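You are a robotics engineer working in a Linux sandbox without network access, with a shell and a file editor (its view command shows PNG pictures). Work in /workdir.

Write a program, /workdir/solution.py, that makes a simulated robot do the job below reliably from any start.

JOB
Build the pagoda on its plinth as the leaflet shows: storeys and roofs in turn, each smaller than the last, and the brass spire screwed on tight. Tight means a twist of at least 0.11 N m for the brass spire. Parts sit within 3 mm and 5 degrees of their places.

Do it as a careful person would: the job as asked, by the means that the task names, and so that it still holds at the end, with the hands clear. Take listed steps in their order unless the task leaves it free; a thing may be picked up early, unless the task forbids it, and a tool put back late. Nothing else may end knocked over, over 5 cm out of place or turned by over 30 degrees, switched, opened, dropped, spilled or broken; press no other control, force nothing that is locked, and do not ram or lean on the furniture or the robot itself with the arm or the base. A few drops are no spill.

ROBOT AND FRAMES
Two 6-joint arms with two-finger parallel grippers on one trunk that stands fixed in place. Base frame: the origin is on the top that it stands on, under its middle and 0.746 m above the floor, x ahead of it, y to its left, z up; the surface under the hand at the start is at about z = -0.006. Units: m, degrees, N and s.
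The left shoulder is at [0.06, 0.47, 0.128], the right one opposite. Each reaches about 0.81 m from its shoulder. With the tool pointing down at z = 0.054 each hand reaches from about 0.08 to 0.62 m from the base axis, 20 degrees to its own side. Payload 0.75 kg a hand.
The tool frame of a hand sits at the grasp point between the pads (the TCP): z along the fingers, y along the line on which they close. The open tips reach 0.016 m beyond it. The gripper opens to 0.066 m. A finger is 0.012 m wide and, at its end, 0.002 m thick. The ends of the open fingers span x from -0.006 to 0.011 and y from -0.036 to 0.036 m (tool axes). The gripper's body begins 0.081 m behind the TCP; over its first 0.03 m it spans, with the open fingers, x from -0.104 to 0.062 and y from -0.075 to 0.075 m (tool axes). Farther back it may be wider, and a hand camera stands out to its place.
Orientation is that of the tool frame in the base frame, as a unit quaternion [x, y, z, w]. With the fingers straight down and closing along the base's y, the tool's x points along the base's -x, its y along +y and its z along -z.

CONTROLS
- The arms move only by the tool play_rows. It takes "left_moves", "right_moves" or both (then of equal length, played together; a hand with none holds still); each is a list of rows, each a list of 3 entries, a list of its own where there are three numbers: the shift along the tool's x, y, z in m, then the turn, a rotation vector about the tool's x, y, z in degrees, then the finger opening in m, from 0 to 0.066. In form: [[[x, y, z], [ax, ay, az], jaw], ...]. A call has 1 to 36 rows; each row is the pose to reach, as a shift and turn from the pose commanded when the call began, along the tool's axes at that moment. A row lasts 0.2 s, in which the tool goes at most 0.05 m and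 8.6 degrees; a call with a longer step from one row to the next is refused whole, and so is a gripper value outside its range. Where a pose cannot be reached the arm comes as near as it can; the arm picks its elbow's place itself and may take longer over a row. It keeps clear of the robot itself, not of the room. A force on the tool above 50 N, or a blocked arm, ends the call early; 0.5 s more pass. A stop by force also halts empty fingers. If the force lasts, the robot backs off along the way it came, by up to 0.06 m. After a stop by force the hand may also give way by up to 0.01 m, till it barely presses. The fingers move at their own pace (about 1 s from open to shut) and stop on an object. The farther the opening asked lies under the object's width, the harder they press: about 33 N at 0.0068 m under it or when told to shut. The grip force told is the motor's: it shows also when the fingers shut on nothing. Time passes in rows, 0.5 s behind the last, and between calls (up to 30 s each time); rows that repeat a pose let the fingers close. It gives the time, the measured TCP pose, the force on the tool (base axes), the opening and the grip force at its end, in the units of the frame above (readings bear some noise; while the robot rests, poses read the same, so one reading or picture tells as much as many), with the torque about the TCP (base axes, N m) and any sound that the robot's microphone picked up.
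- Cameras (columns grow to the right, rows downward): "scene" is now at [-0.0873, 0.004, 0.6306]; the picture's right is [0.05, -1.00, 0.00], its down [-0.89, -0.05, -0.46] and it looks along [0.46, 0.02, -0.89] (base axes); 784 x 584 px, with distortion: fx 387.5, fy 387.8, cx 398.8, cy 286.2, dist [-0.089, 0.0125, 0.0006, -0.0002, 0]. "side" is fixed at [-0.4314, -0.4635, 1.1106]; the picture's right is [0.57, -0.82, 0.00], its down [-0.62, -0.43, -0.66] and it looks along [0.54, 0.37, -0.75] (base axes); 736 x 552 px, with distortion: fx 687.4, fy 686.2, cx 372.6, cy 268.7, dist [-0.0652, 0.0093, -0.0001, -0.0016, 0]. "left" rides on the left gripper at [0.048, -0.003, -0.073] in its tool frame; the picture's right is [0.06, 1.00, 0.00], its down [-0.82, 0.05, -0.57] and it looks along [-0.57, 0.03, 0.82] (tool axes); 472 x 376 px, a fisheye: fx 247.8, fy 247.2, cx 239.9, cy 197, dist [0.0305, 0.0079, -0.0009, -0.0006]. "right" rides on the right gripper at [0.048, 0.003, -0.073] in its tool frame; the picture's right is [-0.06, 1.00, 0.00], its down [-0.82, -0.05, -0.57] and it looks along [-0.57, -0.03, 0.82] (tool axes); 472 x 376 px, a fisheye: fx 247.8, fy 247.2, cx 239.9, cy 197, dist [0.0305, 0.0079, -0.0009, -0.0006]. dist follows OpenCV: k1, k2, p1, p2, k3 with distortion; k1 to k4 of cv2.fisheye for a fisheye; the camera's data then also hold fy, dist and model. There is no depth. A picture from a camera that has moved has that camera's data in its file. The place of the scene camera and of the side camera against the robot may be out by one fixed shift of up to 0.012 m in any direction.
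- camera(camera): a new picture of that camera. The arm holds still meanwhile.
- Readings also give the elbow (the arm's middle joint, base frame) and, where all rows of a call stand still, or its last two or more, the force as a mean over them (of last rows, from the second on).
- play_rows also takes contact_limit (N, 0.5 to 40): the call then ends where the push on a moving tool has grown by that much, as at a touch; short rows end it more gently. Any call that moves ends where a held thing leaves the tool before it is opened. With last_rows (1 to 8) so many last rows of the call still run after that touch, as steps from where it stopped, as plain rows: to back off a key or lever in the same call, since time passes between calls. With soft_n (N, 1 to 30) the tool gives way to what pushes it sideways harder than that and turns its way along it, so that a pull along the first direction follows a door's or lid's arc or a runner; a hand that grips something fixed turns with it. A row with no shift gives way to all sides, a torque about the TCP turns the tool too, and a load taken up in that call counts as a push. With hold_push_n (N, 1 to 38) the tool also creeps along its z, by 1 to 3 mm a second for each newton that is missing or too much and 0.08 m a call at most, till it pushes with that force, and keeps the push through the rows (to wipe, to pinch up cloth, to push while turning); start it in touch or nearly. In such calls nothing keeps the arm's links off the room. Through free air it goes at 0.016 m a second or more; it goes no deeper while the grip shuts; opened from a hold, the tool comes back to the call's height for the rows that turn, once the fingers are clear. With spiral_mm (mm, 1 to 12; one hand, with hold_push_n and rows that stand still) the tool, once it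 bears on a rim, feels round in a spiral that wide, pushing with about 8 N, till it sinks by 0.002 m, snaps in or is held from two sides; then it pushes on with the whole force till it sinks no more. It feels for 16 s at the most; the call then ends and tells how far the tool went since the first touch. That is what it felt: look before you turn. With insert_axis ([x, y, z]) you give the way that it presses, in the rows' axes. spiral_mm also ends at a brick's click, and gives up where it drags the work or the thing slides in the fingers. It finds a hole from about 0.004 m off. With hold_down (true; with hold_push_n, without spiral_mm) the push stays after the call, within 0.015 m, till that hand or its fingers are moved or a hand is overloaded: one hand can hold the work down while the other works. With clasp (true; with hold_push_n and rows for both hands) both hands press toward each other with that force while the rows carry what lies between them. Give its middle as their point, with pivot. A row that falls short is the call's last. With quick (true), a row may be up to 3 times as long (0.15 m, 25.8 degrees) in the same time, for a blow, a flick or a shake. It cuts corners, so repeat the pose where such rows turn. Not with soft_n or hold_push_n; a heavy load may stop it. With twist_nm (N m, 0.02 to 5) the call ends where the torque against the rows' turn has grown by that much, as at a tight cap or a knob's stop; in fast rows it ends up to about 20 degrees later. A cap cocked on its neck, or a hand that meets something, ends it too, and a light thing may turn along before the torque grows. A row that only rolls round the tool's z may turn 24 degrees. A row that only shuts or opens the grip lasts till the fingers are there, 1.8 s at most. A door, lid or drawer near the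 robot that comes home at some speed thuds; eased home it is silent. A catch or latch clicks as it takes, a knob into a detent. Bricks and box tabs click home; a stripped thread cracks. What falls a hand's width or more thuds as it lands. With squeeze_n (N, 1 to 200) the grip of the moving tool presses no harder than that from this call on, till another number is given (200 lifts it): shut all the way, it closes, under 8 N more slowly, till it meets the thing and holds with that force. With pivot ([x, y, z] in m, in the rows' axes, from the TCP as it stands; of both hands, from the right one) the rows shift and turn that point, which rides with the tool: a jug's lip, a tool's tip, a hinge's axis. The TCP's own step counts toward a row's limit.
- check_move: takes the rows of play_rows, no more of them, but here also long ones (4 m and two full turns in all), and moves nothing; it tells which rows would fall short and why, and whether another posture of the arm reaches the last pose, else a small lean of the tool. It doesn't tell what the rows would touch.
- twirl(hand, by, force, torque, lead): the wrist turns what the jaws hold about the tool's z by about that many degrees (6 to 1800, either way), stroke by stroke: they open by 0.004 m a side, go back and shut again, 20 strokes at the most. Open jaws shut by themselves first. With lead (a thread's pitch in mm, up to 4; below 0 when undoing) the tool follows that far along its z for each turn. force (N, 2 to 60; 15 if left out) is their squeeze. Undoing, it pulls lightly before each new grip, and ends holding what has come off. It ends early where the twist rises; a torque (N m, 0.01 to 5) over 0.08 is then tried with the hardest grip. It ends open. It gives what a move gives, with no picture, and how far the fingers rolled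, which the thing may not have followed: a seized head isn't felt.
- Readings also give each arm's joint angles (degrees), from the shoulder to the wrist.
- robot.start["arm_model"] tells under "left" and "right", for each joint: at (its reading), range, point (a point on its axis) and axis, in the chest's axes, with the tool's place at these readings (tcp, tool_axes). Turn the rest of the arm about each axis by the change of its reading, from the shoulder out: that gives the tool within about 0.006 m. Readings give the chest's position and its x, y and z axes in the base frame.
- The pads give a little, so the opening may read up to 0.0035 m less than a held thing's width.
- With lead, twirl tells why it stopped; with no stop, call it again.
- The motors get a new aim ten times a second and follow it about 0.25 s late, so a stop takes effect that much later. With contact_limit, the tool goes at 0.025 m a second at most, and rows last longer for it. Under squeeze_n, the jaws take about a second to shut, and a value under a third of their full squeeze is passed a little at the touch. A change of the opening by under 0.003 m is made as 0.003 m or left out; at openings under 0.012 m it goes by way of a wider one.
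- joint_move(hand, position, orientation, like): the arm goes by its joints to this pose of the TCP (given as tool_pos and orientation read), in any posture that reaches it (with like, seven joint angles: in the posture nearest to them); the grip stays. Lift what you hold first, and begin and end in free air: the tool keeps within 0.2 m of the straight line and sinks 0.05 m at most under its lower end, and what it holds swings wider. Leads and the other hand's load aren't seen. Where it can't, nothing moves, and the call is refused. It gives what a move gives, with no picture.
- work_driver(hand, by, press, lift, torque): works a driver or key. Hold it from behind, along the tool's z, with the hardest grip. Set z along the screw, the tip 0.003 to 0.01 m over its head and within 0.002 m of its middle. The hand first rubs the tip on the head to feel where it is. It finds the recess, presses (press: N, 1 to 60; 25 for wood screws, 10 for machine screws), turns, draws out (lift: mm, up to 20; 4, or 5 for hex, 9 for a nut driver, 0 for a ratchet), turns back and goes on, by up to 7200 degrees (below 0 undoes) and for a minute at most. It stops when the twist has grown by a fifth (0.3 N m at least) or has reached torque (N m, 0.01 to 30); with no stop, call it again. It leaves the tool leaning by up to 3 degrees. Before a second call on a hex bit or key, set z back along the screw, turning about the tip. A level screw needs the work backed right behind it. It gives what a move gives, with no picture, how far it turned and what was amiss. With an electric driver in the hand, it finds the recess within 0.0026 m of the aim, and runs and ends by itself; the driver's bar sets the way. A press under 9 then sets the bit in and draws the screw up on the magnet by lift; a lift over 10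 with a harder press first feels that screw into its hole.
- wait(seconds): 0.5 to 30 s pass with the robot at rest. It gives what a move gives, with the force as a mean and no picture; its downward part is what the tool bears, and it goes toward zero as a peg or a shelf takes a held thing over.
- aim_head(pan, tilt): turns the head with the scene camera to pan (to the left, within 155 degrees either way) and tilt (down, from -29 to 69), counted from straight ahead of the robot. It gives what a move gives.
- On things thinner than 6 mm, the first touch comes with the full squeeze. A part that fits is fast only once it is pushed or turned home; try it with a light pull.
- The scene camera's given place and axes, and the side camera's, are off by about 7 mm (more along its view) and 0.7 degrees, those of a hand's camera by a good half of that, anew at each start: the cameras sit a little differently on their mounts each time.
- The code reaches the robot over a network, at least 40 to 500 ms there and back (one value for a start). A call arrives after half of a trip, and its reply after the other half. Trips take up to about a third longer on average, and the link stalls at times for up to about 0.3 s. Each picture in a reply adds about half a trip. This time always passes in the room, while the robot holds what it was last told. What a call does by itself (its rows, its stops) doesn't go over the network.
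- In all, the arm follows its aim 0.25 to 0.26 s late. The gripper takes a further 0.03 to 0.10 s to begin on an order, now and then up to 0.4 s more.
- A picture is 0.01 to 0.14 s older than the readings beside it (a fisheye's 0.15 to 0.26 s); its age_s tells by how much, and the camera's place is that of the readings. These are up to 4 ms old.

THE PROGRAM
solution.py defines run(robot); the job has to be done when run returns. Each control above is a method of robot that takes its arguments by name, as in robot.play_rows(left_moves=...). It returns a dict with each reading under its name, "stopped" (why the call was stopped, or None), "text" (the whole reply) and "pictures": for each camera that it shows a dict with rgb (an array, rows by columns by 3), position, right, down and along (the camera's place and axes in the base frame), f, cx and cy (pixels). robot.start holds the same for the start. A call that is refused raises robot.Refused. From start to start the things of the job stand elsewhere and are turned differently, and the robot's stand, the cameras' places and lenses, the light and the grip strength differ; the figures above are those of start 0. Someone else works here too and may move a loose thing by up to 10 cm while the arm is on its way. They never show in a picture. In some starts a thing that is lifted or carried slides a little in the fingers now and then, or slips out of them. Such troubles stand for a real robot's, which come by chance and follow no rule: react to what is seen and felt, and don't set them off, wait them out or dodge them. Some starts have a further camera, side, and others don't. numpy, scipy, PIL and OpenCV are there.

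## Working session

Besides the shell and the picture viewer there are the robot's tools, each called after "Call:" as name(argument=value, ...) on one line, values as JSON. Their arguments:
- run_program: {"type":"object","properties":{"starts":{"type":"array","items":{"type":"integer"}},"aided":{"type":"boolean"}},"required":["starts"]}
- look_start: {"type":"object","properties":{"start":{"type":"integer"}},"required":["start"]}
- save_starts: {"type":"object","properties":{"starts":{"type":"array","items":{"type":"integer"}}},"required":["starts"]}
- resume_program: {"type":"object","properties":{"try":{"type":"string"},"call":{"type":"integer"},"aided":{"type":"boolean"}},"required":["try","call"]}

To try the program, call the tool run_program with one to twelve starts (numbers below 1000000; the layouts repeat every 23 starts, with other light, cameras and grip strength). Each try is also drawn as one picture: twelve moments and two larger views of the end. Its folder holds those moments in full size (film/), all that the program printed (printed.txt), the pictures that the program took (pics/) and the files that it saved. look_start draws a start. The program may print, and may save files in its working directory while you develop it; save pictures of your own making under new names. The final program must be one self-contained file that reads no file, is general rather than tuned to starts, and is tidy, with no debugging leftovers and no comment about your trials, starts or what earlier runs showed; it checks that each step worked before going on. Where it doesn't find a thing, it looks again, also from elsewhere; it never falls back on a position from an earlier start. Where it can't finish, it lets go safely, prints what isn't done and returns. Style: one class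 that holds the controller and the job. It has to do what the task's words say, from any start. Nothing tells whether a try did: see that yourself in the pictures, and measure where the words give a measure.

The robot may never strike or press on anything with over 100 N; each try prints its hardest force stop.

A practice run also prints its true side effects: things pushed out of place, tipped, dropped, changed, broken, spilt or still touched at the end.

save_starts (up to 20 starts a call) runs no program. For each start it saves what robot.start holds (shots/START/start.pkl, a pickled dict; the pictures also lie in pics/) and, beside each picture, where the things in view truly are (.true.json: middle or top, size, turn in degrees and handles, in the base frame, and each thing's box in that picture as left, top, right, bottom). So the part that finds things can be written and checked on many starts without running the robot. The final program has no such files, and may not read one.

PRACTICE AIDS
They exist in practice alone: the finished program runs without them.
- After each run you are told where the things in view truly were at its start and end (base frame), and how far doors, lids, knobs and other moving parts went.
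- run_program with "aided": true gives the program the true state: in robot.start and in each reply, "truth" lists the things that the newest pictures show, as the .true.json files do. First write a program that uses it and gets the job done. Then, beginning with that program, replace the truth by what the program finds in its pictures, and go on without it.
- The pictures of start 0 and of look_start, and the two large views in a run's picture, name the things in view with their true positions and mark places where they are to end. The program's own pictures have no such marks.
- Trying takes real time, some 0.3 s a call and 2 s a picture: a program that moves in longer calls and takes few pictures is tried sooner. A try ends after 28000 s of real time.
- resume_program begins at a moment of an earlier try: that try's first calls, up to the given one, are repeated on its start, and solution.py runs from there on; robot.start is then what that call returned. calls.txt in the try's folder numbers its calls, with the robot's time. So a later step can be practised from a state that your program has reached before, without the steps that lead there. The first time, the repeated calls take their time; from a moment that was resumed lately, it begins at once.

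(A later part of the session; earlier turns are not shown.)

Call:
run_program(starts=[401,402,403,404,405,406,407,408,409,410,411,412])

```text
start 401: the program ran to its end; ended at 1159 s after 648 calls; force stops 0; side effects: none; picture: runs/061_start401/film.png
truly, at the start (base frame, m): pagoda plinth middle [0.22, -0.012, 0.014], turned 2.0 degrees; largest pagoda storey middle [0.32, -0.474, 0.014], turned -112.0 degrees; largest pagoda roof middle [0.455, 0.303, 0.013], turned 121.0 degrees; second largest pagoda storey middle [0.427, 0.05, 0.014], turned -28.0 degrees; second largest pagoda roof middle [0.493, -0.114, 0.013], turned 119.0 degrees; second smallest pagoda storey middle [0.497, -0.402, 0.014], turned -90.0 degrees; second smallest pagoda roof middle [0.138, 0.266, 0.013], turned -120.0 degrees; smallest pagoda storey middle [0.247, -0.188, 0.014], turned 103.0 degrees; smallest pagoda roof middle [0.34, -0.309, 0.012], turned 4.0 degrees; brass spire middle [0.192, -0.288, 0.002], turned 162.0 degrees; pagoda leaflet middle [0.692, 0.037, 0.126], turned -81.0 degrees
truly, at the end (base frame, m): pagoda plinth middle [0.219, -0.013, 0.014], turned 3.0 degrees; largest pagoda storey middle [0.219, -0.013, 0.045], turned 3.0 degrees; largest pagoda roof middle [0.219, -0.013, 0.074], turned 91.0 degrees; second largest pagoda storey middle [0.219, -0.013, 0.103], turned -89.0 degrees; second largest pagoda roof middle [0.218, -0.013, 0.131], turned -178.0 degrees; second smallest pagoda storey middle [0.218, -0.013, 0.16], turned 2.0 degrees; second smallest pagoda roof middle [0.218, -0.013, 0.189], turned -178.0 degrees; smallest pagoda storey middle [0.217, -0.013, 0.218], turned 92.0 degrees; smallest pagoda roof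 middle [0.218, -0.014, 0.247], turned 2.0 degrees; brass spire middle [0.218, -0.014, 0.284], turned 18.0 degrees
Trouble: the right arm stopped short: stopped in row 5 (right hand): the held thing left the tool; the commanded pose is now the measured one
The pagoda is built; the twist on the spire read 0.31 N m.

start 402: the program ran to its end; ended at 1061 s after 614 calls; force stops 0; side effects: none; picture: runs/061_start402/film.png
truly, at the start (base frame, m): pagoda plinth middle [0.169, 0.128, 0.015], turned -60.0 degrees; largest pagoda storey middle [0.123, -0.148, 0.015], turned -171.0 degrees; largest pagoda roof middle [0.278, 0.355, 0.014], turned 143.0 degrees; second largest pagoda storey middle [-0.037, 0.206, 0.015], turned 36.0 degrees; second largest pagoda roof middle [0.352, 0.05, 0.014], turned -75.0 degrees; second smallest pagoda storey middle [0.263, -0.166, 0.015], turned 88.0 degrees; second smallest pagoda roof middle [0.368, 0.208, 0.014], turned -167.0 degrees; smallest pagoda storey middle [0.022, 0.327, 0.015], turned -100.0 degrees; smallest pagoda roof middle [0.327, -0.39, 0.013], turned 123.0 degrees; brass spire middle [0.513, -0.303, 0.003], turned -115.0 degrees; pagoda leaflet middle [0.583, 0.126, 0.127], turned -80.0 degrees
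truly, at the end (base frame, m): pagoda plinth middle [0.172, 0.123, 0.015], turned -60.0 degrees; largest pagoda storey middle [0.172, 0.123, 0.046], turned -150.0 degrees; largest pagoda roof middle [0.172, 0.123, 0.075], turned 120.0 degrees; second largest pagoda storey middle [0.171, 0.124, 0.104], turned 121.0 degrees; second largest pagoda roof middle [0.171, 0.124, 0.133], turned -59.0 degrees; second smallest pagoda storey middle [0.171, 0.124, 0.162], turned -149.0 degrees; second smallest pagoda roof middle [0.171, 0.124, 0.191], turned -149.0 degrees; smallest pagoda storey middle [0.171, 0.124, 0.22], turned -149.0 degrees; smallest pagoda roof middle [0.171, 0.123, 0.248], turned -60.0 degrees; brass spire middle [0.171, 0.123, 0.285], turned -102.0 degrees; pen pot middle [0.493, 0.775, 0.044], turned -77.0 degrees
The pagoda is built; the twist on the spire read 0.29 N m.

start 403: the program ran to its end; ended at 1358 s after 627 calls; force stops 0; side effects: none; picture: runs/061_start403/film.png
truly, at the start (base frame, m): pagoda plinth middle [0.205, -0.015, 0.014], turned -65.0 degrees; largest pagoda storey middle [0.066, -0.284, 0.013], turned -125.0 degrees; largest pagoda roof middle [0.432, 0.299, 0.012], turned -70.0 degrees; second largest pagoda storey middle [0.231, 0.195, 0.013], turned 64.0 degrees; second largest pagoda roof middle [0.246, -0.484, 0.012], turned -77.0 degrees; second smallest pagoda storey middle [0.37, -0.278, 0.013], turned 164.0 degrees; second smallest pagoda roof middle [0.35, 0.131, 0.012], turned 154.0 degrees; smallest pagoda storey middle [0.177, 0.276, 0.013], turned 164.0 degrees; smallest pagoda roof middle [0.118, -0.161, 0.012], turned -25.0 degrees; brass spire middle [0.34, -0.188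, 0.001], turned 125.0 degrees; pagoda leaflet middle [0.665, -0.01, 0.126], turned -99.0 degrees
truly, at the end (base frame, m): pagoda plinth middle [0.204, -0.015, 0.014], turned -68.0 degrees; largest pagoda storey middle [0.205, -0.015, 0.044], turned -68.0 degrees; largest pagoda roof middle [0.205, -0.016, 0.073], turned -68.0 degrees; second largest pagoda storey middle [0.205, -0.016, 0.102], turned 21.0 degrees; second largest pagoda roof middle [0.206, -0.016, 0.131], turned 22.0 degrees; second smallest pagoda storey middle [0.205, -0.016, 0.16], turned -159.0 degrees; second smallest pagoda roof middle [0.205, -0.015, 0.189], turned 111.0 degrees; smallest pagoda storey middle [0.205, -0.016, 0.218], turned 112.0 degrees; smallest pagoda roof middle [0.205, -0.015, 0.246], turned 112.0 degrees; brass spire middle [0.205, -0.015, 0.284], turned -138.0 degrees; notebook middle [0.529, -0.689, 0.0], turned -107.0 degrees
The pagoda is built; the twist on the spire read 0.31 N m.

start 404: the program ran to its end; ended at 1014 s after 571 calls; force stops 0; side effects: none; picture: runs/061_start404/film.png
truly, at the start (base frame, m): pagoda plinth middle [0.202, 0.022, 0.015], turned 22.0 degrees; largest pagoda storey middle [0.38, -0.189, 0.015], turned -156.0 degrees; largest pagoda roof middle [0.436, 0.046, 0.014], turned 91.0 degrees; second largest pagoda storey middle [0.372, 0.289, 0.015], turned -69.0 degrees; second largest pagoda roof middle [0.255, -0.302, 0.014], turned -175.0 degrees; second smallest pagoda storey middle [0.117, -0.213, 0.015], turned -173.0 degrees; second smallest pagoda roof middle [0.418, 0.472, 0.014], turned 76.0 degrees; smallest pagoda storey middle [0.342, 0.142, 0.015], turned 25.0 degrees; smallest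 pagoda roof middle [0.007, -0.165, 0.013], turned 78.0 degrees; brass spire middle [0.106, -0.303, 0.003], turned 17.0 degrees; pagoda leaflet middle [0.638, -0.007, 0.128], turned -98.0 degrees
truly, at the end (base frame, m): pagoda plinth middle [0.201, 0.022, 0.015], turned 22.0 degrees; largest pagoda storey middle [0.201, 0.022, 0.046], turned -68.0 degrees; largest pagoda roof middle [0.201, 0.023, 0.075], turned 111.0 degrees; second largest pagoda storey middle [0.201, 0.023, 0.104], turned -68.0 degrees; second largest pagoda roof middle [0.201, 0.023, 0.133], turned -68.0 degrees; second smallest pagoda storey middle [0.201, 0.022, 0.162], turned -158.0 degrees; second smallest pagoda roof middle [0.201, 0.023, 0.191], turned 23.0 degrees; smallest pagoda storey middle [0.201, 0.023, 0.22], turned 113.0 degrees; smallest pagoda roof middle [0.2, 0.023, 0.248], turned 22.0 degrees; brass spire middle [0.2, 0.023, 0.286], turned -99.0 degrees; notebook middle [0.475, -0.623, 0.001], turned -111.0 degrees
Trouble: the spire needs another grip
The pagoda is built; the twist on the spire read 0.30 N m.

start 405: the program ran to its end; ended at 1281 s after 694 calls; force stops 0; side effects: none; picture: runs/061_start405/film.png
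truly, at the start (base frame, m): pagoda plinth middle [0.252, -0.008, 0.02], turned 94.0 degrees; largest pagoda storey middle [0.148, -0.252, 0.02], turned -54.0 degrees; largest pagoda roof middle [0.41, 0.347, 0.019], turned 83.0 degrees; second largest pagoda storey middle [0.173, 0.346, 0.02], turned 84.0 degrees; second largest pagoda roof middle [0.485, -0.06, 0.019], turned -154.0 degrees; second smallest pagoda storey middle [0.272, -0.22, 0.02], turned 117.0 degrees; second smallest pagoda roof middle [0.481, 0.181, 0.019], turned 173.0 degrees; smallest pagoda storey middle [0.329, 0.22, 0.02], turned -25.0 degrees; smallest pagoda roof middle [0.493, -0.416, 0.018], turned 103.0 degrees; brass spire middle [0.357, -0.264, 0.008], turned 119.0 degrees; pagoda leaflet middle [0.722, 0.074, 0.132], turned -85.0 degrees
truly, at the end (base frame, m): pagoda plinth middle [0.25, -0.007, 0.02], turned 91.0 degrees; largest pagoda storey middle [0.25, -0.008, 0.051], turned 1.0 degrees; largest pagoda roof middle [0.25, -0.008, 0.08], turned 1.0 degrees; second largest pagoda storey middle [0.25, -0.008, 0.109], turned -179.0 degrees; second largest pagoda roof middle [0.25, -0.008, 0.137], turned -89.0 degrees; second smallest pagoda storey middle [0.25, -0.009, 0.166], turned -179.0 degrees; second smallest pagoda roof middle [0.25, -0.009, 0.195], turned 91.0 degrees; smallest pagoda storey middle [0.25, -0.009, 0.224], turned 1.0 degrees; smallest pagoda roof middle [0.251, -0.01, 0.253], turned -179.0 degrees; brass spire middle [0.251, -0.01, 0.29], turned -172.0 degrees
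Trouble: the left arm stopped short: out of reach
The pagoda is built; the twist on the spire read 0.42 N m.

start 406: the program ran to its end; ended at 1453 s after 748 calls; force stops 0; side effects: none; picture: runs/061_start406/film.png
truly, at the start (base frame, m): pagoda plinth middle [0.299, 0.005, 0.02], turned -21.0 degrees; largest pagoda storey middle [0.222, -0.209, 0.02], turned -54.0 degrees; largest pagoda roof middle [0.41, 0.347, 0.019], turned -49.0 degrees; second largest pagoda storey middle [0.108, 0.305, 0.02], turned 57.0 degrees; second largest pagoda roof middle [0.366, -0.196, 0.019], turned 127.0 degrees; second smallest pagoda storey middle [0.106, -0.091, 0.02], turned 21.0 degrees; second smallest pagoda roof middle [0.384, 0.154, 0.019], turned -11.0 degrees; smallest pagoda storey middle [0.12, 0.021, 0.02], turned 14.0 degrees; smallest pagoda roof middle [0.123, -0.308, 0.018], turned -115.0 degrees; brass spire middle [-0.048, -0.215, 0.008], turned -143.0 degrees; pagoda leaflet middle [0.625, -0.095, 0.133], turned -92.0 degrees
truly, at the end (base frame, m): pagoda plinth middle [0.3, 0.005, 0.02], turned -22.0 degrees; largest pagoda storey middle [0.299, 0.005, 0.051], turned -22.0 degrees; largest pagoda roof middle [0.299, 0.004, 0.08], turned -23.0 degrees; second largest pagoda storey middle [0.299, 0.004, 0.109], turned 159.0 degrees; second largest pagoda roof middle [0.299, 0.004, 0.138], turned 159.0 degrees; second smallest pagoda storey middle [0.298, 0.004, 0.167], turned -21.0 degrees; second smallest pagoda roof middle [0.298, 0.005, 0.196], turned 68.0 degrees; smallest pagoda storey middle [0.299, 0.004, 0.225], turned -21.0 degrees; smallest pagoda roof middle [0.299, 0.004, 0.253], turned -22.0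 degrees; brass spire middle [0.299, 0.004, 0.291], turned -116.0 degrees; notebook middle [0.542, -0.65, 0.006], turned -103.0 degrees
Trouble: the left arm stopped short: stopped in row 8 (left hand): the held thing left the tool; the commanded pose is now the measured one
Trouble: the storey 4 is not where it was
Trouble: the storey 4 is not where it was
The pagoda is built; the twist on the spire read 0.37 N m.

start 407: the program ran to its end; ended at 1076 s after 584 calls; force stops 0; side effects: none; picture: runs/061_start407/film.png
truly, at the start (base frame, m): pagoda plinth middle [0.192, -0.07, 0.014], turned 96.0 degrees; largest pagoda storey middle [0.166, -0.216, 0.013], turned 131.0 degrees; largest pagoda roof middle [0.296, 0.311, 0.012], turned -178.0 degrees; second largest pagoda storey middle [0.04, 0.123, 0.013], turned -28.0 degrees; second largest pagoda roof middle [0.395, -0.106, 0.012], turned 76.0 degrees; second smallest pagoda storey middle [0.414, -0.44, 0.013], turned -94.0 degrees; second smallest pagoda roof middle [0.364, 0.063, 0.012], turned 109.0 degrees; smallest pagoda storey middle [0.263, -0.181, 0.013], turned 45.0 degrees; smallest pagoda roof middle [0.389, -0.333, 0.012], turned 41.0 degrees; brass spire middle [0.526, -0.101, 0.001], turned 59.0 degrees; pagoda leaflet middle [0.689, -0.099, 0.126], turned -77.0 degrees
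truly, at the end (base frame, m): pagoda plinth middle [0.192, -0.07, 0.014], turned 96.0 degrees; largest pagoda storey middle [0.192, -0.07, 0.044], turned -174.0 degrees; largest pagoda roof middle [0.192, -0.07, 0.073], turned 93.0 degrees; second largest pagoda storey middle [0.191, -0.07, 0.102], turned 5.0 degrees; second largest pagoda roof middle [0.191, -0.07, 0.131], turned 96.0 degrees; second smallest pagoda storey middle [0.191, -0.07, 0.16], turned 7.0 degrees; second smallest pagoda roof middle [0.191, -0.07, 0.189], turned 96.0 degrees; smallest pagoda storey middle [0.191, -0.071, 0.218], turned 6.0 degrees; smallest pagoda roof middle [0.191, -0.071, 0.247], turned 96.0 degrees; brass spire middle [0.191, -0.071, 0.284], turned -149.0 degrees; pen pot middle [0.596, 0.605, 0.042], turned -78.0 degrees
Trouble: the right arm stopped short: stopped in row 6 (right hand): the held thing left the tool; the commanded pose is now the measured one
The pagoda is built; the twist on the spire read 0.30 N m.

start 408: the program ran to its end; ended at 1175 s after 683 calls; force stops 0; side effects: none; picture: runs/061_start408/film.png
truly, at the start (base frame, m): pagoda plinth middle [0.341, -0.059, 0.018], turned -6.0 degrees; largest pagoda storey middle [0.027, -0.184, 0.017], turned 7.0 degrees; largest pagoda roof middle [0.327, 0.463, 0.016], turned 6.0 degrees; second largest pagoda storey middle [0.212, 0.24, 0.017], turned 25.0 degrees; second largest pagoda roof middle [0.25, -0.239, 0.016], turned -98.0 degrees; second smallest pagoda storey middle [0.069, -0.303, 0.017], turned 148.0 degrees; second smallest pagoda roof middle [0.305, 0.105, 0.016], turned -75.0 degrees; smallest pagoda storey middle [0.162, 0.014, 0.017], turned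 -124.0 degrees; smallest pagoda roof middle [0.219, -0.385, 0.016], turned 165.0 degrees; brass spire middle [0.13, -0.091, 0.005], turned 90.0 degrees; pagoda leaflet middle [0.583, -0.033, 0.13], turned -76.0 degrees
truly, at the end (base frame, m): pagoda plinth middle [0.341, -0.059, 0.018], turned -8.0 degrees; largest pagoda storey middle [0.341, -0.059, 0.048], turned -5.0 degrees; largest pagoda roof middle [0.341, -0.059, 0.077], turned -7.0 degrees; second largest pagoda storey middle [0.34, -0.059, 0.106], turned -97.0 degrees; second largest pagoda roof middle [0.341, -0.059, 0.135], turned -97.0 degrees; second smallest pagoda storey middle [0.341, -0.059, 0.164], turned 173.0 degrees; second smallest pagoda roof middle [0.341, -0.06, 0.193], turned -7.0 degrees; smallest pagoda storey middle [0.341, -0.06, 0.222], turned -97.0 degrees; smallest pagoda roof middle [0.342, -0.06, 0.251], turned 83.0 degrees; brass spire middle [0.342, -0.06, 0.288], turned 169.0 degrees; notebook middle [0.606, -0.583, 0.004], turned -97.0 degrees
The pagoda is built; the twist on the spire read 0.29 N m.

start 409: the program ran to its end; ended at 1073 s after 637 calls; force stops 0; side effects: none; picture: runs/061_start409/film.png
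truly, at the start (base frame, m): pagoda plinth middle [0.246, 0.021, 0.012], turned 45.0 degrees; largest pagoda storey middle [0.243, -0.39, 0.012], turned 63.0 degrees; largest pagoda roof middle [0.428, 0.367, 0.011], turned 60.0 degrees; second largest pagoda storey middle [0.211, 0.29, 0.012], turned -169.0 degrees; second largest pagoda roof middle [0.456, -0.25, 0.011], turned 171.0 degrees; second smallest pagoda storey middle [0.094, -0.154, 0.012], turned 171.0 degrees; second smallest pagoda roof middle [0.44, 0.202, 0.011], turned -30.0 degrees; smallest pagoda storey middle [0.41, 0.089, 0.012], turned 144.0 degrees; smallest pagoda roof middle [0.337, -0.242, 0.01], turned -96.0 degrees; brass spire middle [0.274, -0.316, 0.0], turned 167.0 degrees; pagoda leaflet middle [0.654, 0.049, 0.125], turned -100.0 degrees
truly, at the end (base frame, m): pagoda plinth middle [0.246, 0.021, 0.012], turned 45.0 degrees; largest pagoda storey middle [0.246, 0.021, 0.043], turned 42.0 degrees; largest pagoda roof middle [0.246, 0.021, 0.072], turned 45.0 degrees; second largest pagoda storey middle [0.246, 0.021, 0.101], turned -135.0 degrees; second largest pagoda roof middle [0.246, 0.021, 0.13], turned -135.0 degrees; second smallest pagoda storey middle [0.246, 0.021, 0.159], turned 136.0 degrees; second smallest pagoda roof middle [0.246, 0.021, 0.188], turned -133.0 degrees; smallest pagoda storey middle [0.246, 0.021, 0.217], turned 135.0 degrees; smallest pagoda roof middle [0.246, 0.021, 0.245], turned -134.0 degrees; brass spire middle [0.246, 0.021, 0.283], turned -76.0 degrees
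Trouble: the left arm stopped short: stopped in row 8 (left hand): the held thing left the tool; the commanded pose is now the measured one
The pagoda is built; the twist on the spire read 0.28 N m.

start 410: the program ran to its end; ended at 1342 s after 655 calls; force stops 0; side effects: none; picture: runs/061_start410/film.png
truly, at the start (base frame, m): pagoda plinth middle [0.252, 0.069, 0.02], turned -107.0 degrees; largest pagoda storey middle [0.096, -0.142, 0.02], turned 45.0 degrees; largest pagoda roof middle [0.34, 0.413, 0.019], turned 1.0 degrees; second largest pagoda storey middle [0.084, 0.167, 0.02], turned -167.0 degrees; second largest pagoda roof middle [0.387, -0.128, 0.019], turned -153.0 degrees; second smallest pagoda storey middle [0.587, -0.198, 0.02], turned -118.0 degrees; second smallest pagoda roof middle [0.406, 0.26, 0.019], turned 71.0 degrees; smallest pagoda storey middle [0.383, 0.054, 0.02], turned 153.0 degrees; smallest pagoda roof middle [0.277, -0.281, 0.018], turned 116.0 degrees; brass spire middle [0.38, -0.278, 0.008], turned 135.0 degrees; pagoda leaflet middle [0.644, 0.143, 0.132], turned -83.0 degrees
truly, at the end (base frame, m): pagoda plinth middle [0.256, 0.07, 0.02], turned -109.0 degrees; largest pagoda storey middle [0.256, 0.07, 0.051], turned 70.0 degrees; largest pagoda roof middle [0.256, 0.07, 0.08], turned -107.0 degrees; second largest pagoda storey middle [0.255, 0.07, 0.109], turned 162.0 degrees; second largest pagoda roof middle [0.255, 0.071, 0.138], turned 161.0 degrees; second smallest pagoda storey middle [0.255, 0.071, 0.167], turned -109.0 degrees; second smallest pagoda roof middle [0.255, 0.07, 0.196], turned -20.0 degrees; smallest pagoda roof middle [0.256, 0.07, 0.253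], turned 70.0 degrees; brass spire middle [0.256, 0.07, 0.29], turned -139.0 degrees
Trouble: the right arm stopped short: stopped in row 6 (right hand): the held thing left the tool; the commanded pose is now the measured one
Trouble: the right arm stopped short: stopped in row 5 (right hand): the held thing left the tool; the commanded pose is now the measured one
The pagoda is built; the twist on the spire read 0.29 N m.

start 411: the program ran to its end; ended at 1085 s after 636 calls; force stops 0; side effects: none; picture: runs/061_start411/film.png
truly, at the start (base frame, m): pagoda plinth middle [0.187, 0.004, 0.02], turned -112.0 degrees; largest pagoda storey middle [0.298, -0.24, 0.02], turned -168.0 degrees; largest pagoda roof middle [0.383, 0.404, 0.019], turned 158.0 degrees; second largest pagoda storey middle [0.35, 0.049, 0.02], turned -82.0 degrees; second largest pagoda roof middle [0.147, -0.179, 0.019], turned -71.0 degrees; second smallest pagoda storey middle [0.269, -0.369, 0.02], turned -161.0 degrees; second smallest pagoda roof middle [0.224, 0.209, 0.019], turned 61.0 degrees; smallest pagoda storey middle [0.19, 0.353, 0.02], turned -148.0 degrees; smallest pagoda roof middle [0.379, -0.053, 0.018], turned -87.0 degrees; brass spire middle [0.343, -0.153, 0.008], turned -98.0 degrees; pagoda leaflet middle [0.6, 0.035, 0.132], turned -83.0 degrees
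truly, at the end (base frame, m): pagoda plinth middle [0.187, 0.004, 0.02], turned -112.0 degrees; largest pagoda storey middle [0.186, 0.004, 0.051], turned -112.0 degrees; largest pagoda roof middle [0.186, 0.004, 0.08], turned 66.0 degrees; second largest pagoda storey middle [0.186, 0.004, 0.109], turned -23.0 degrees; second largest pagoda roof middle [0.186, 0.004, 0.138], turned -22.0 degrees; second smallest pagoda storey middle [0.186, 0.004, 0.167], turned -22.0 degrees; second smallest pagoda roof middle [0.186, 0.003, 0.196], turned -22.0 degrees; smallest pagoda storey middle [0.185, 0.004, 0.225], turned 68.0 degrees; smallest pagoda roof middle [0.185, 0.004, 0.253], turned -113.0 degrees; brass spire middle [0.185, 0.004, 0.29], turned -101.0 degrees; pen pot middle [0.522, 0.7, 0.049], turned -79.0 degrees
Trouble: the right arm stopped short: stopped in row 5 (right hand): the held thing left the tool; the commanded pose is now the measured one
The pagoda is built; the twist on the spire read 0.31 N m.

start 412: the program ran to its end; ended at 1431 s after 763 calls; force stops 0; side effects: none; picture: runs/061_start412/film.png
truly, at the start (base frame, m): pagoda plinth middle [0.424, -0.065, 0.013], turned -172.0 degrees; largest pagoda storey middle [0.172, -0.307, 0.012], turned -50.0 degrees; largest pagoda roof middle [0.422, 0.371, 0.011], turned 168.0 degrees; second largest pagoda storey middle [0.174, 0.244, 0.012], turned -113.0 degrees; second largest pagoda roof middle [0.397, 0.158, 0.011], turned -101.0 degrees; second smallest pagoda storey middle [0.271, 0.015, 0.012], turned -153.0 degrees; second smallest pagoda roof middle [0.252, 0.437, 0.011], turned 36.0 degrees; smallest pagoda storey middle [0.268, 0.084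, 0.012], turned -88.0 degrees; smallest pagoda roof middle [0.393, -0.246, 0.011], turned -70.0 degrees; brass spire middle [0.608, -0.154, 0.0], turned 117.0 degrees; pagoda leaflet middle [0.7, 0.126, 0.125], turned -90.0 degrees
truly, at the end (base frame, m): pagoda plinth middle [0.423, -0.066, 0.013], turned -172.0 degrees; largest pagoda storey middle [0.423, -0.066, 0.043], turned -84.0 degrees; largest pagoda roof middle [0.423, -0.066, 0.072], turned -172.0 degrees; second largest pagoda storey middle [0.423, -0.066, 0.101], turned -170.0 degrees; second largest pagoda roof middle [0.423, -0.066, 0.13], turned -80.0 degrees; second smallest pagoda storey middle [0.423, -0.066, 0.159], turned -81.0 degrees; second smallest pagoda roof middle [0.424, -0.066, 0.188], turned 9.0 degrees; smallest pagoda storey middle [0.423, -0.067, 0.217], turned -81.0 degrees; smallest pagoda roof middle [0.423, -0.067, 0.245], turned -171.0 degrees; brass spire middle [0.423, -0.067, 0.283], turned -141.0 degrees
Trouble: the spire needs another grip
Trouble: the fingers met the spire
The pagoda is built; the twist on the spire read 0.29 N m.
```

View /workdir/runs/061_start405/film.png

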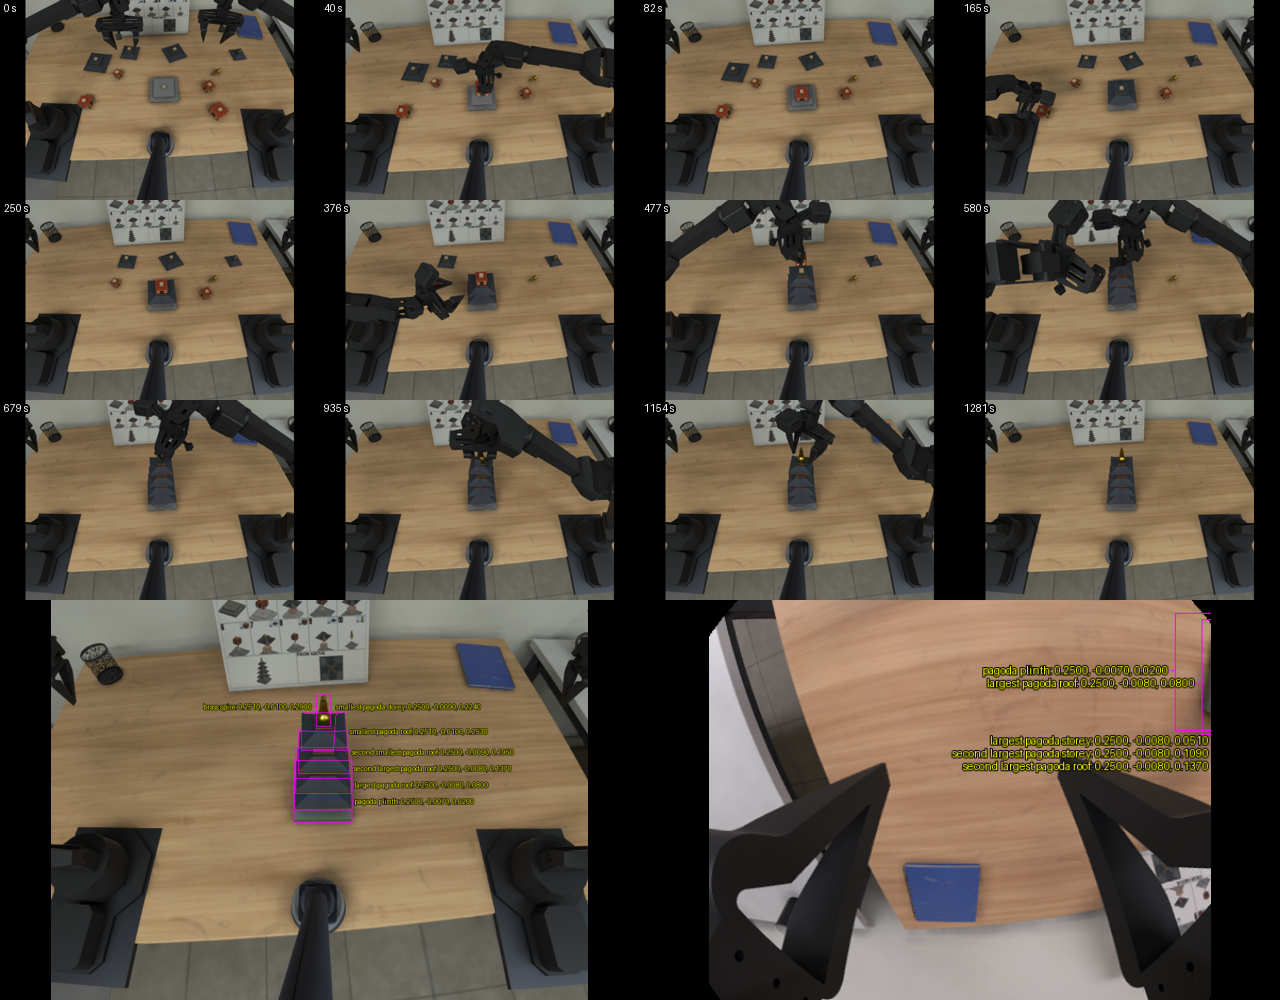

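```bash
cd /workdir && ls runs/061_start405 && ls runs/061_start405/pics | tail -30 && tail -60 runs/061_start405/calls.txt | cut -c1-150; cat src/dev.py
```

```text
calls.txt
film
film.png
pics
printed.txt
solution.py
539_right.json
539_right.png
552_right.json
552_right.png
566_right.json
566_right.png
578_right.json
578_right.png
591_right.json
591_right.png
604_right.json
604_right.png
636_right.json
636_right.png
666_right.json
666_right.png
690_right.json
690_right.png
709_right.json
709_right.png
711_scene.json
711_scene.png
713_right.json
713_right.png
731_scene.json
731_scene.png
734_right.json
734_right.png
750_scene.json
750_scene.png
635 1152.0 s camera
636 1154.3 s play_rows
637 1156.2 s play_rows
638 1158.1 s play_rows
639 1160.0 s play_rows
640 1162.1 s play_rows
641 1164.2 s play_rows
642 1166.4 s play_rows
643 1168.5 s play_rows
644 1170.6 s play_rows
645 1172.7 s play_rows
646 1174.8 s play_rows
647 1176.9 s play_rows
648 1178.2 s play_rows
649 1180.1 s play_rows
650 1182.3 s play_rows
651 1184.8 s play_rows
652 1187.1 s play_rows
653 1187.3 s camera
654 1191.6 s play_rows
655 1191.8 s camera
656 1198.2 s play_rows
657 1198.4 s camera
658 1200.2 s play_rows
659 1202.1 s play_rows
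660 1204.0 s play_rows
661 1205.9 s play_rows
662 1207.8 s play_rows
663 1211.8 s play_rows
664 1215.3 s play_rows
665 1218.4 s play_rows
666 1221.1 s play_rows
667 1223.8 s play_rows
668 1225.9 s play_rows
669 1227.6 s play_rows
670 1228.9 s play_rows
671 1230.8 s play_rows
672 1232.5 s play_rows
673 1233.4 s joint_move
674 1237.6 s play_rows
675 1237.8 s camera
676 1240.8 s joint_move
677 1244.8 s play_rows
678 1245.0 s camera
679 1246.8 s play_rows
680 1248.7 s play_rows
681 1250.6 s play_rows
682 1252.5 s play_rows
683 1254.9 s play_rows
684 1258.4 s play_rows
685 1261.5 s play_rows
686 1264.2 s play_rows
687 1266.8 s play_rows
688 1268.9 s play_rows
689 1270.7 s play_rows
690 1272.0 s play_rows
691 1274.8 s play_rows
692 1276.5 s play_rows
693 1280.6 s play_rows
694 1280.7 s camera

import time, traceback, os
from PIL import Image
DEV=SimpleNamespace(calls=0,views=[],truth={},n=0,b=None,log=[])
class Counting:
    def __init__(s,r): s.r=r;s.start=r.start;s.Refused=r.Refused
    def __getattr__(s,name):
        def call(**kw):
            r=getattr(s.r,name)(**kw);DEV.calls+=1
            for t in r.get('truth') or (): DEV.truth[t['name']]=t
            if 'time' in r: DEV.t=r['time']
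            if name!='camera':
                DEV.log.append((DEV.calls,name,kw,{k:v for k,v in r.items() if k not in('pictures','truth')}))
                if r['stopped'] or 'heard' in r: say('   !',name,(r['stopped'] or '')[:70],r.get('heard'))
            return r
        return call
def flush():
    for v in DEV.views:
        sc=2 if v.fisheye else 1.5
        im=cv2.resize((255*(v.rgb/255.)**.7).astype(np.uint8),None,fx=sc,fy=sc,interpolation=cv2.INTER_CUBIC)
        e=cv2.resize(v.hidden.astype(np.uint8),im.shape[1::-1]);im[(e>0)&(cv2.erode(e,np.ones((3,3)))==0)]=(0,0,255)
        for i,(o,s) in enumerate(v.marks):
            for u,w in o: cv2.circle(im,(int(round((u+.5)*sc-.5)),int(round((w+.5)*sc-.5))),1,[(0,255,0),(0,255,255),(255,0,255)][i%3],-1)
        cv2.putText(im,v.tag+' '+' '.join('%.2f'%s for o,s in v.marks[:5]),(5,20),0,.7,(255,255,0),2)
        Image.fromarray(im).save('v%s.jpg'%v.tag,quality=85)
    DEV.views=[]
DEV.depth=0
def marking(fn):
    def g(view,*a,**k):
        DEV.depth+=1
        try: f=fn(view,*a,**k)
        finally: DEV.depth-=1
        if DEV.depth==0 and hasattr(view,'marks'):
            for x in (f.values() if isinstance(f,dict) else [f]):
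                if x.rim is not None: view.marks.append((project(view,carry(x.pose,x.rim.points)),x.score))
        return f
    return g
fit,search,find_parts=marking(fit),marking(search),marking(find_parts)
def wrap(name,after=None,before=None):
    fn=getattr(Builder,name,None)
    if fn is None: return
    def g(s,*a,**k):
        if before: before(s,*a,**k)
        r=fn(s,*a,**k)
        if after: after(s,r,*a,**k)
        return r
    setattr(Builder,name,g)
def a_look(s,v,cam):
    flush();v.marks=[];v.tag='%03d%s'%(DEV.calls,cam[0]);DEV.views.append(v)
    DEV.log.append((DEV.calls,'look',cam,snapshot(s),dict(DEV.truth)))
def snapshot(s):
    import copy
    return copy.deepcopy({k:v for k,v in vars(s).items() if k not in('robot','floor','reply')})
import builtins
def say(*a):
    with open('log.txt','a') as f: builtins.print(DEV.calls,*a,file=f)
def print(*a,**k): say(*a);builtins.print(DEV.calls,' '.join(map(str,a))[:110],flush=True)
def tru(k): return truepose(DEV.truth[NAMES[k]]) if NAMES[k] in DEV.truth else None
def rel(k):
    if tru(k) is None or tru(k-1) is None: return ''
    return 'true %s tilt %s'%(show(quartered(inv(tru(k-1)@pose((0,0,PARTS[k-1].rise)))@tru(k),I4))[[0,1,2,5]].round(1),DEV.truth[NAMES[k]]['tilt']) if k<9 else 'true %s yaw %s tilt %s roof %s %s plinth %s'%(((np.array(DEV.truth[NAMES[9]]['centre'])-tru(8)[:3,3]-(0,0,.0555))*1e3).round(),DEV.truth[NAMES[9]]['yaw'],DEV.truth[NAMES[9]]['tilt'],DEV.truth[NAMES[8]]['yaw'],DEV.truth[NAMES[8]]['tilt'],DEV.truth[NAMES[0]]['yaw'])
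def scores(): return ' '.join('%.2f'%m[1] for m in DEV.views[-1].marks) if DEV.views else ''
wrap('look',a_look)
wrap('survey',lambda s,r,n:say('survey',sorted(s.places),(s.places[0][:3,3]*1e3).round(),DEV.truth.get(NAMES[0],{}).get('centre'),DEV.truth.get(NAMES[0],{}).get('yaw')))
wrap('locate',lambda s,r,h,k,first,*a:say(' locate',h,k,'moved %.1f'%(r*1e3),scores(),'trim',np.degrees(s.trim[h]).round(1) if first else ''))
wrap('check_hold',lambda s,r,h:VERBOSE and say(' hold',scores(),show(turn('y',180)@quartered(s.held[h].pose,turn('y',180))).round(1),'gap',s.gap[h]))
wrap('sight',lambda s,r,h,v,g,guess,*a,**k:say(' tower',h,'%.2f'%r.score,show(inv(guess)@v.pose@r.pose).round(1),np.degrees(s.trim[h]).round(1)) if g[0][0] is PARTS[0].shape else 0)
wrap('offset',lambda s,r,h,*a,**k:say(' offset',scores(),show(quartered(r,I4)).round(1),rel(s.held[h].k),s.reply[h+'_wrist_force']))
wrap('pick',before=lambda s,g:say('pick',g.hand,g.k,g.yaw,g.pitch,'%.2f'%g.ease,np.degrees(solve(g.hand,s.places[g.k]@g.hold)).round(),'at',s.places[g.k][:3,3],s.places[g.k][2,:3],'t',DEV.t))
wrap('find_fallen',lambda s,r,v,k,*a:say('fallen',k,r,' '.join('%.2f'%m[1] for m in v.marks[-5:])))
wrap('caught',lambda s,r,*a:say('caught',r))
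wrap('put_down',before=lambda s,h,spot,*a,**k:say('put',h,spot[:3,3]))
wrap('spire_offset',lambda s,r,h,*a,**k:say(' spire',scores(),(r[:3,3]*1e3).round(1),np.degrees(r[:2,2]).round(1),rel(9),s.reply[h+'_wrist_force'],s.reply[h+'_moment']))
wrap('stance',lambda s,r,*a:say('stance',a,r))
def yaws(): return [round((DEV.truth[NAMES[k]]['yaw']-DEV.truth[NAMES[0]]['yaw']+45)%90-45) for k in range(1,9) if NAMES[k] in DEV.truth]
wrap('see_top',lambda s,r,h,*a:say(' top',scores(),'h %.1f'%(r*1e3),(s.seat[:3,3]*1e3).round(1),'%.1f'%heading(s.seat),rel(9),'t',DEV.t))
wrap('swivel',lambda s,r,h,yaw,push,*a,**k:say('  swivel %.1f'%s.clasp.yaw,push,((carry(s.tool(h),(0,0,.0105))-carry(s.clasp.axis@spire_grip(0,s.clasp.pitch),(0,0,.0105)))*1e3).round(1),'M %.2f'%(-np.array(s.reply[h+'_moment'])@s.tool(h)[:3,2]),s.reply[h+'_wrist_force'],s.gap[h]) if VERBOSE or abs(s.reply[h+'_moment'][2])>.13 else 0)
wrap('inspect',lambda s,r:say('inspect %.2f'%r,(s.tops[-1]-s.tops[0])[:2]*1e3,(tru(8)-tru(0))[:2,3]*1e3 if tru(8) is not None else '',scores(),np.array([heading(T) for T in s.stack[1:9]]).round(1),yaws(),rel(9)))
wrap('lower',lambda s,r,h,*a,**k:say(' lower',r,s.reply[h+'_wrist_force']))
wrap('place',lambda s,r,*a:say(' placed',rel(len(s.stack)-1)))
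wrap('approach',lambda s,r,h,goal,point=(0,0,.016),*a,**k:say('  approach',((carry(s.tool(h),point)-carry(goal,point))*1e3).round(1)) if VERBOSE else 0)
def checkpoint(s,*a,**k):
    pickle.dump(({k:v for k,v in vars(s).items() if k!='robot'},DEV.calls),open('state%d.pkl'%DEV.calls,'wb'))
for n in ('add','crown','mount_spire','screw','straighten','inspect'): wrap(n,before=checkpoint)
def run(robot):
    for t in robot.start.get('truth') or (): DEV.truth[t['name']]=t
    DEV.t=0
    b=Builder(Counting(robot))
    try:
        if RESUME:
            st,DEV.calls=pickle.load(open(RESUME,'rb'));vars(b).update(st);Builder.calibrate=lambda s:None
        MAIN(b)
    except SystemExit: checkpoint(b)
    except Exception: traceback.print_exc(file=__import__('sys').stdout)
    finally:
        flush();pickle.dump(DEV.log,open('log.pkl','wb'));say('end',DEV.t)
VERBOSE=False;RESUME=None;MAIN=lambda b:b.build()
```

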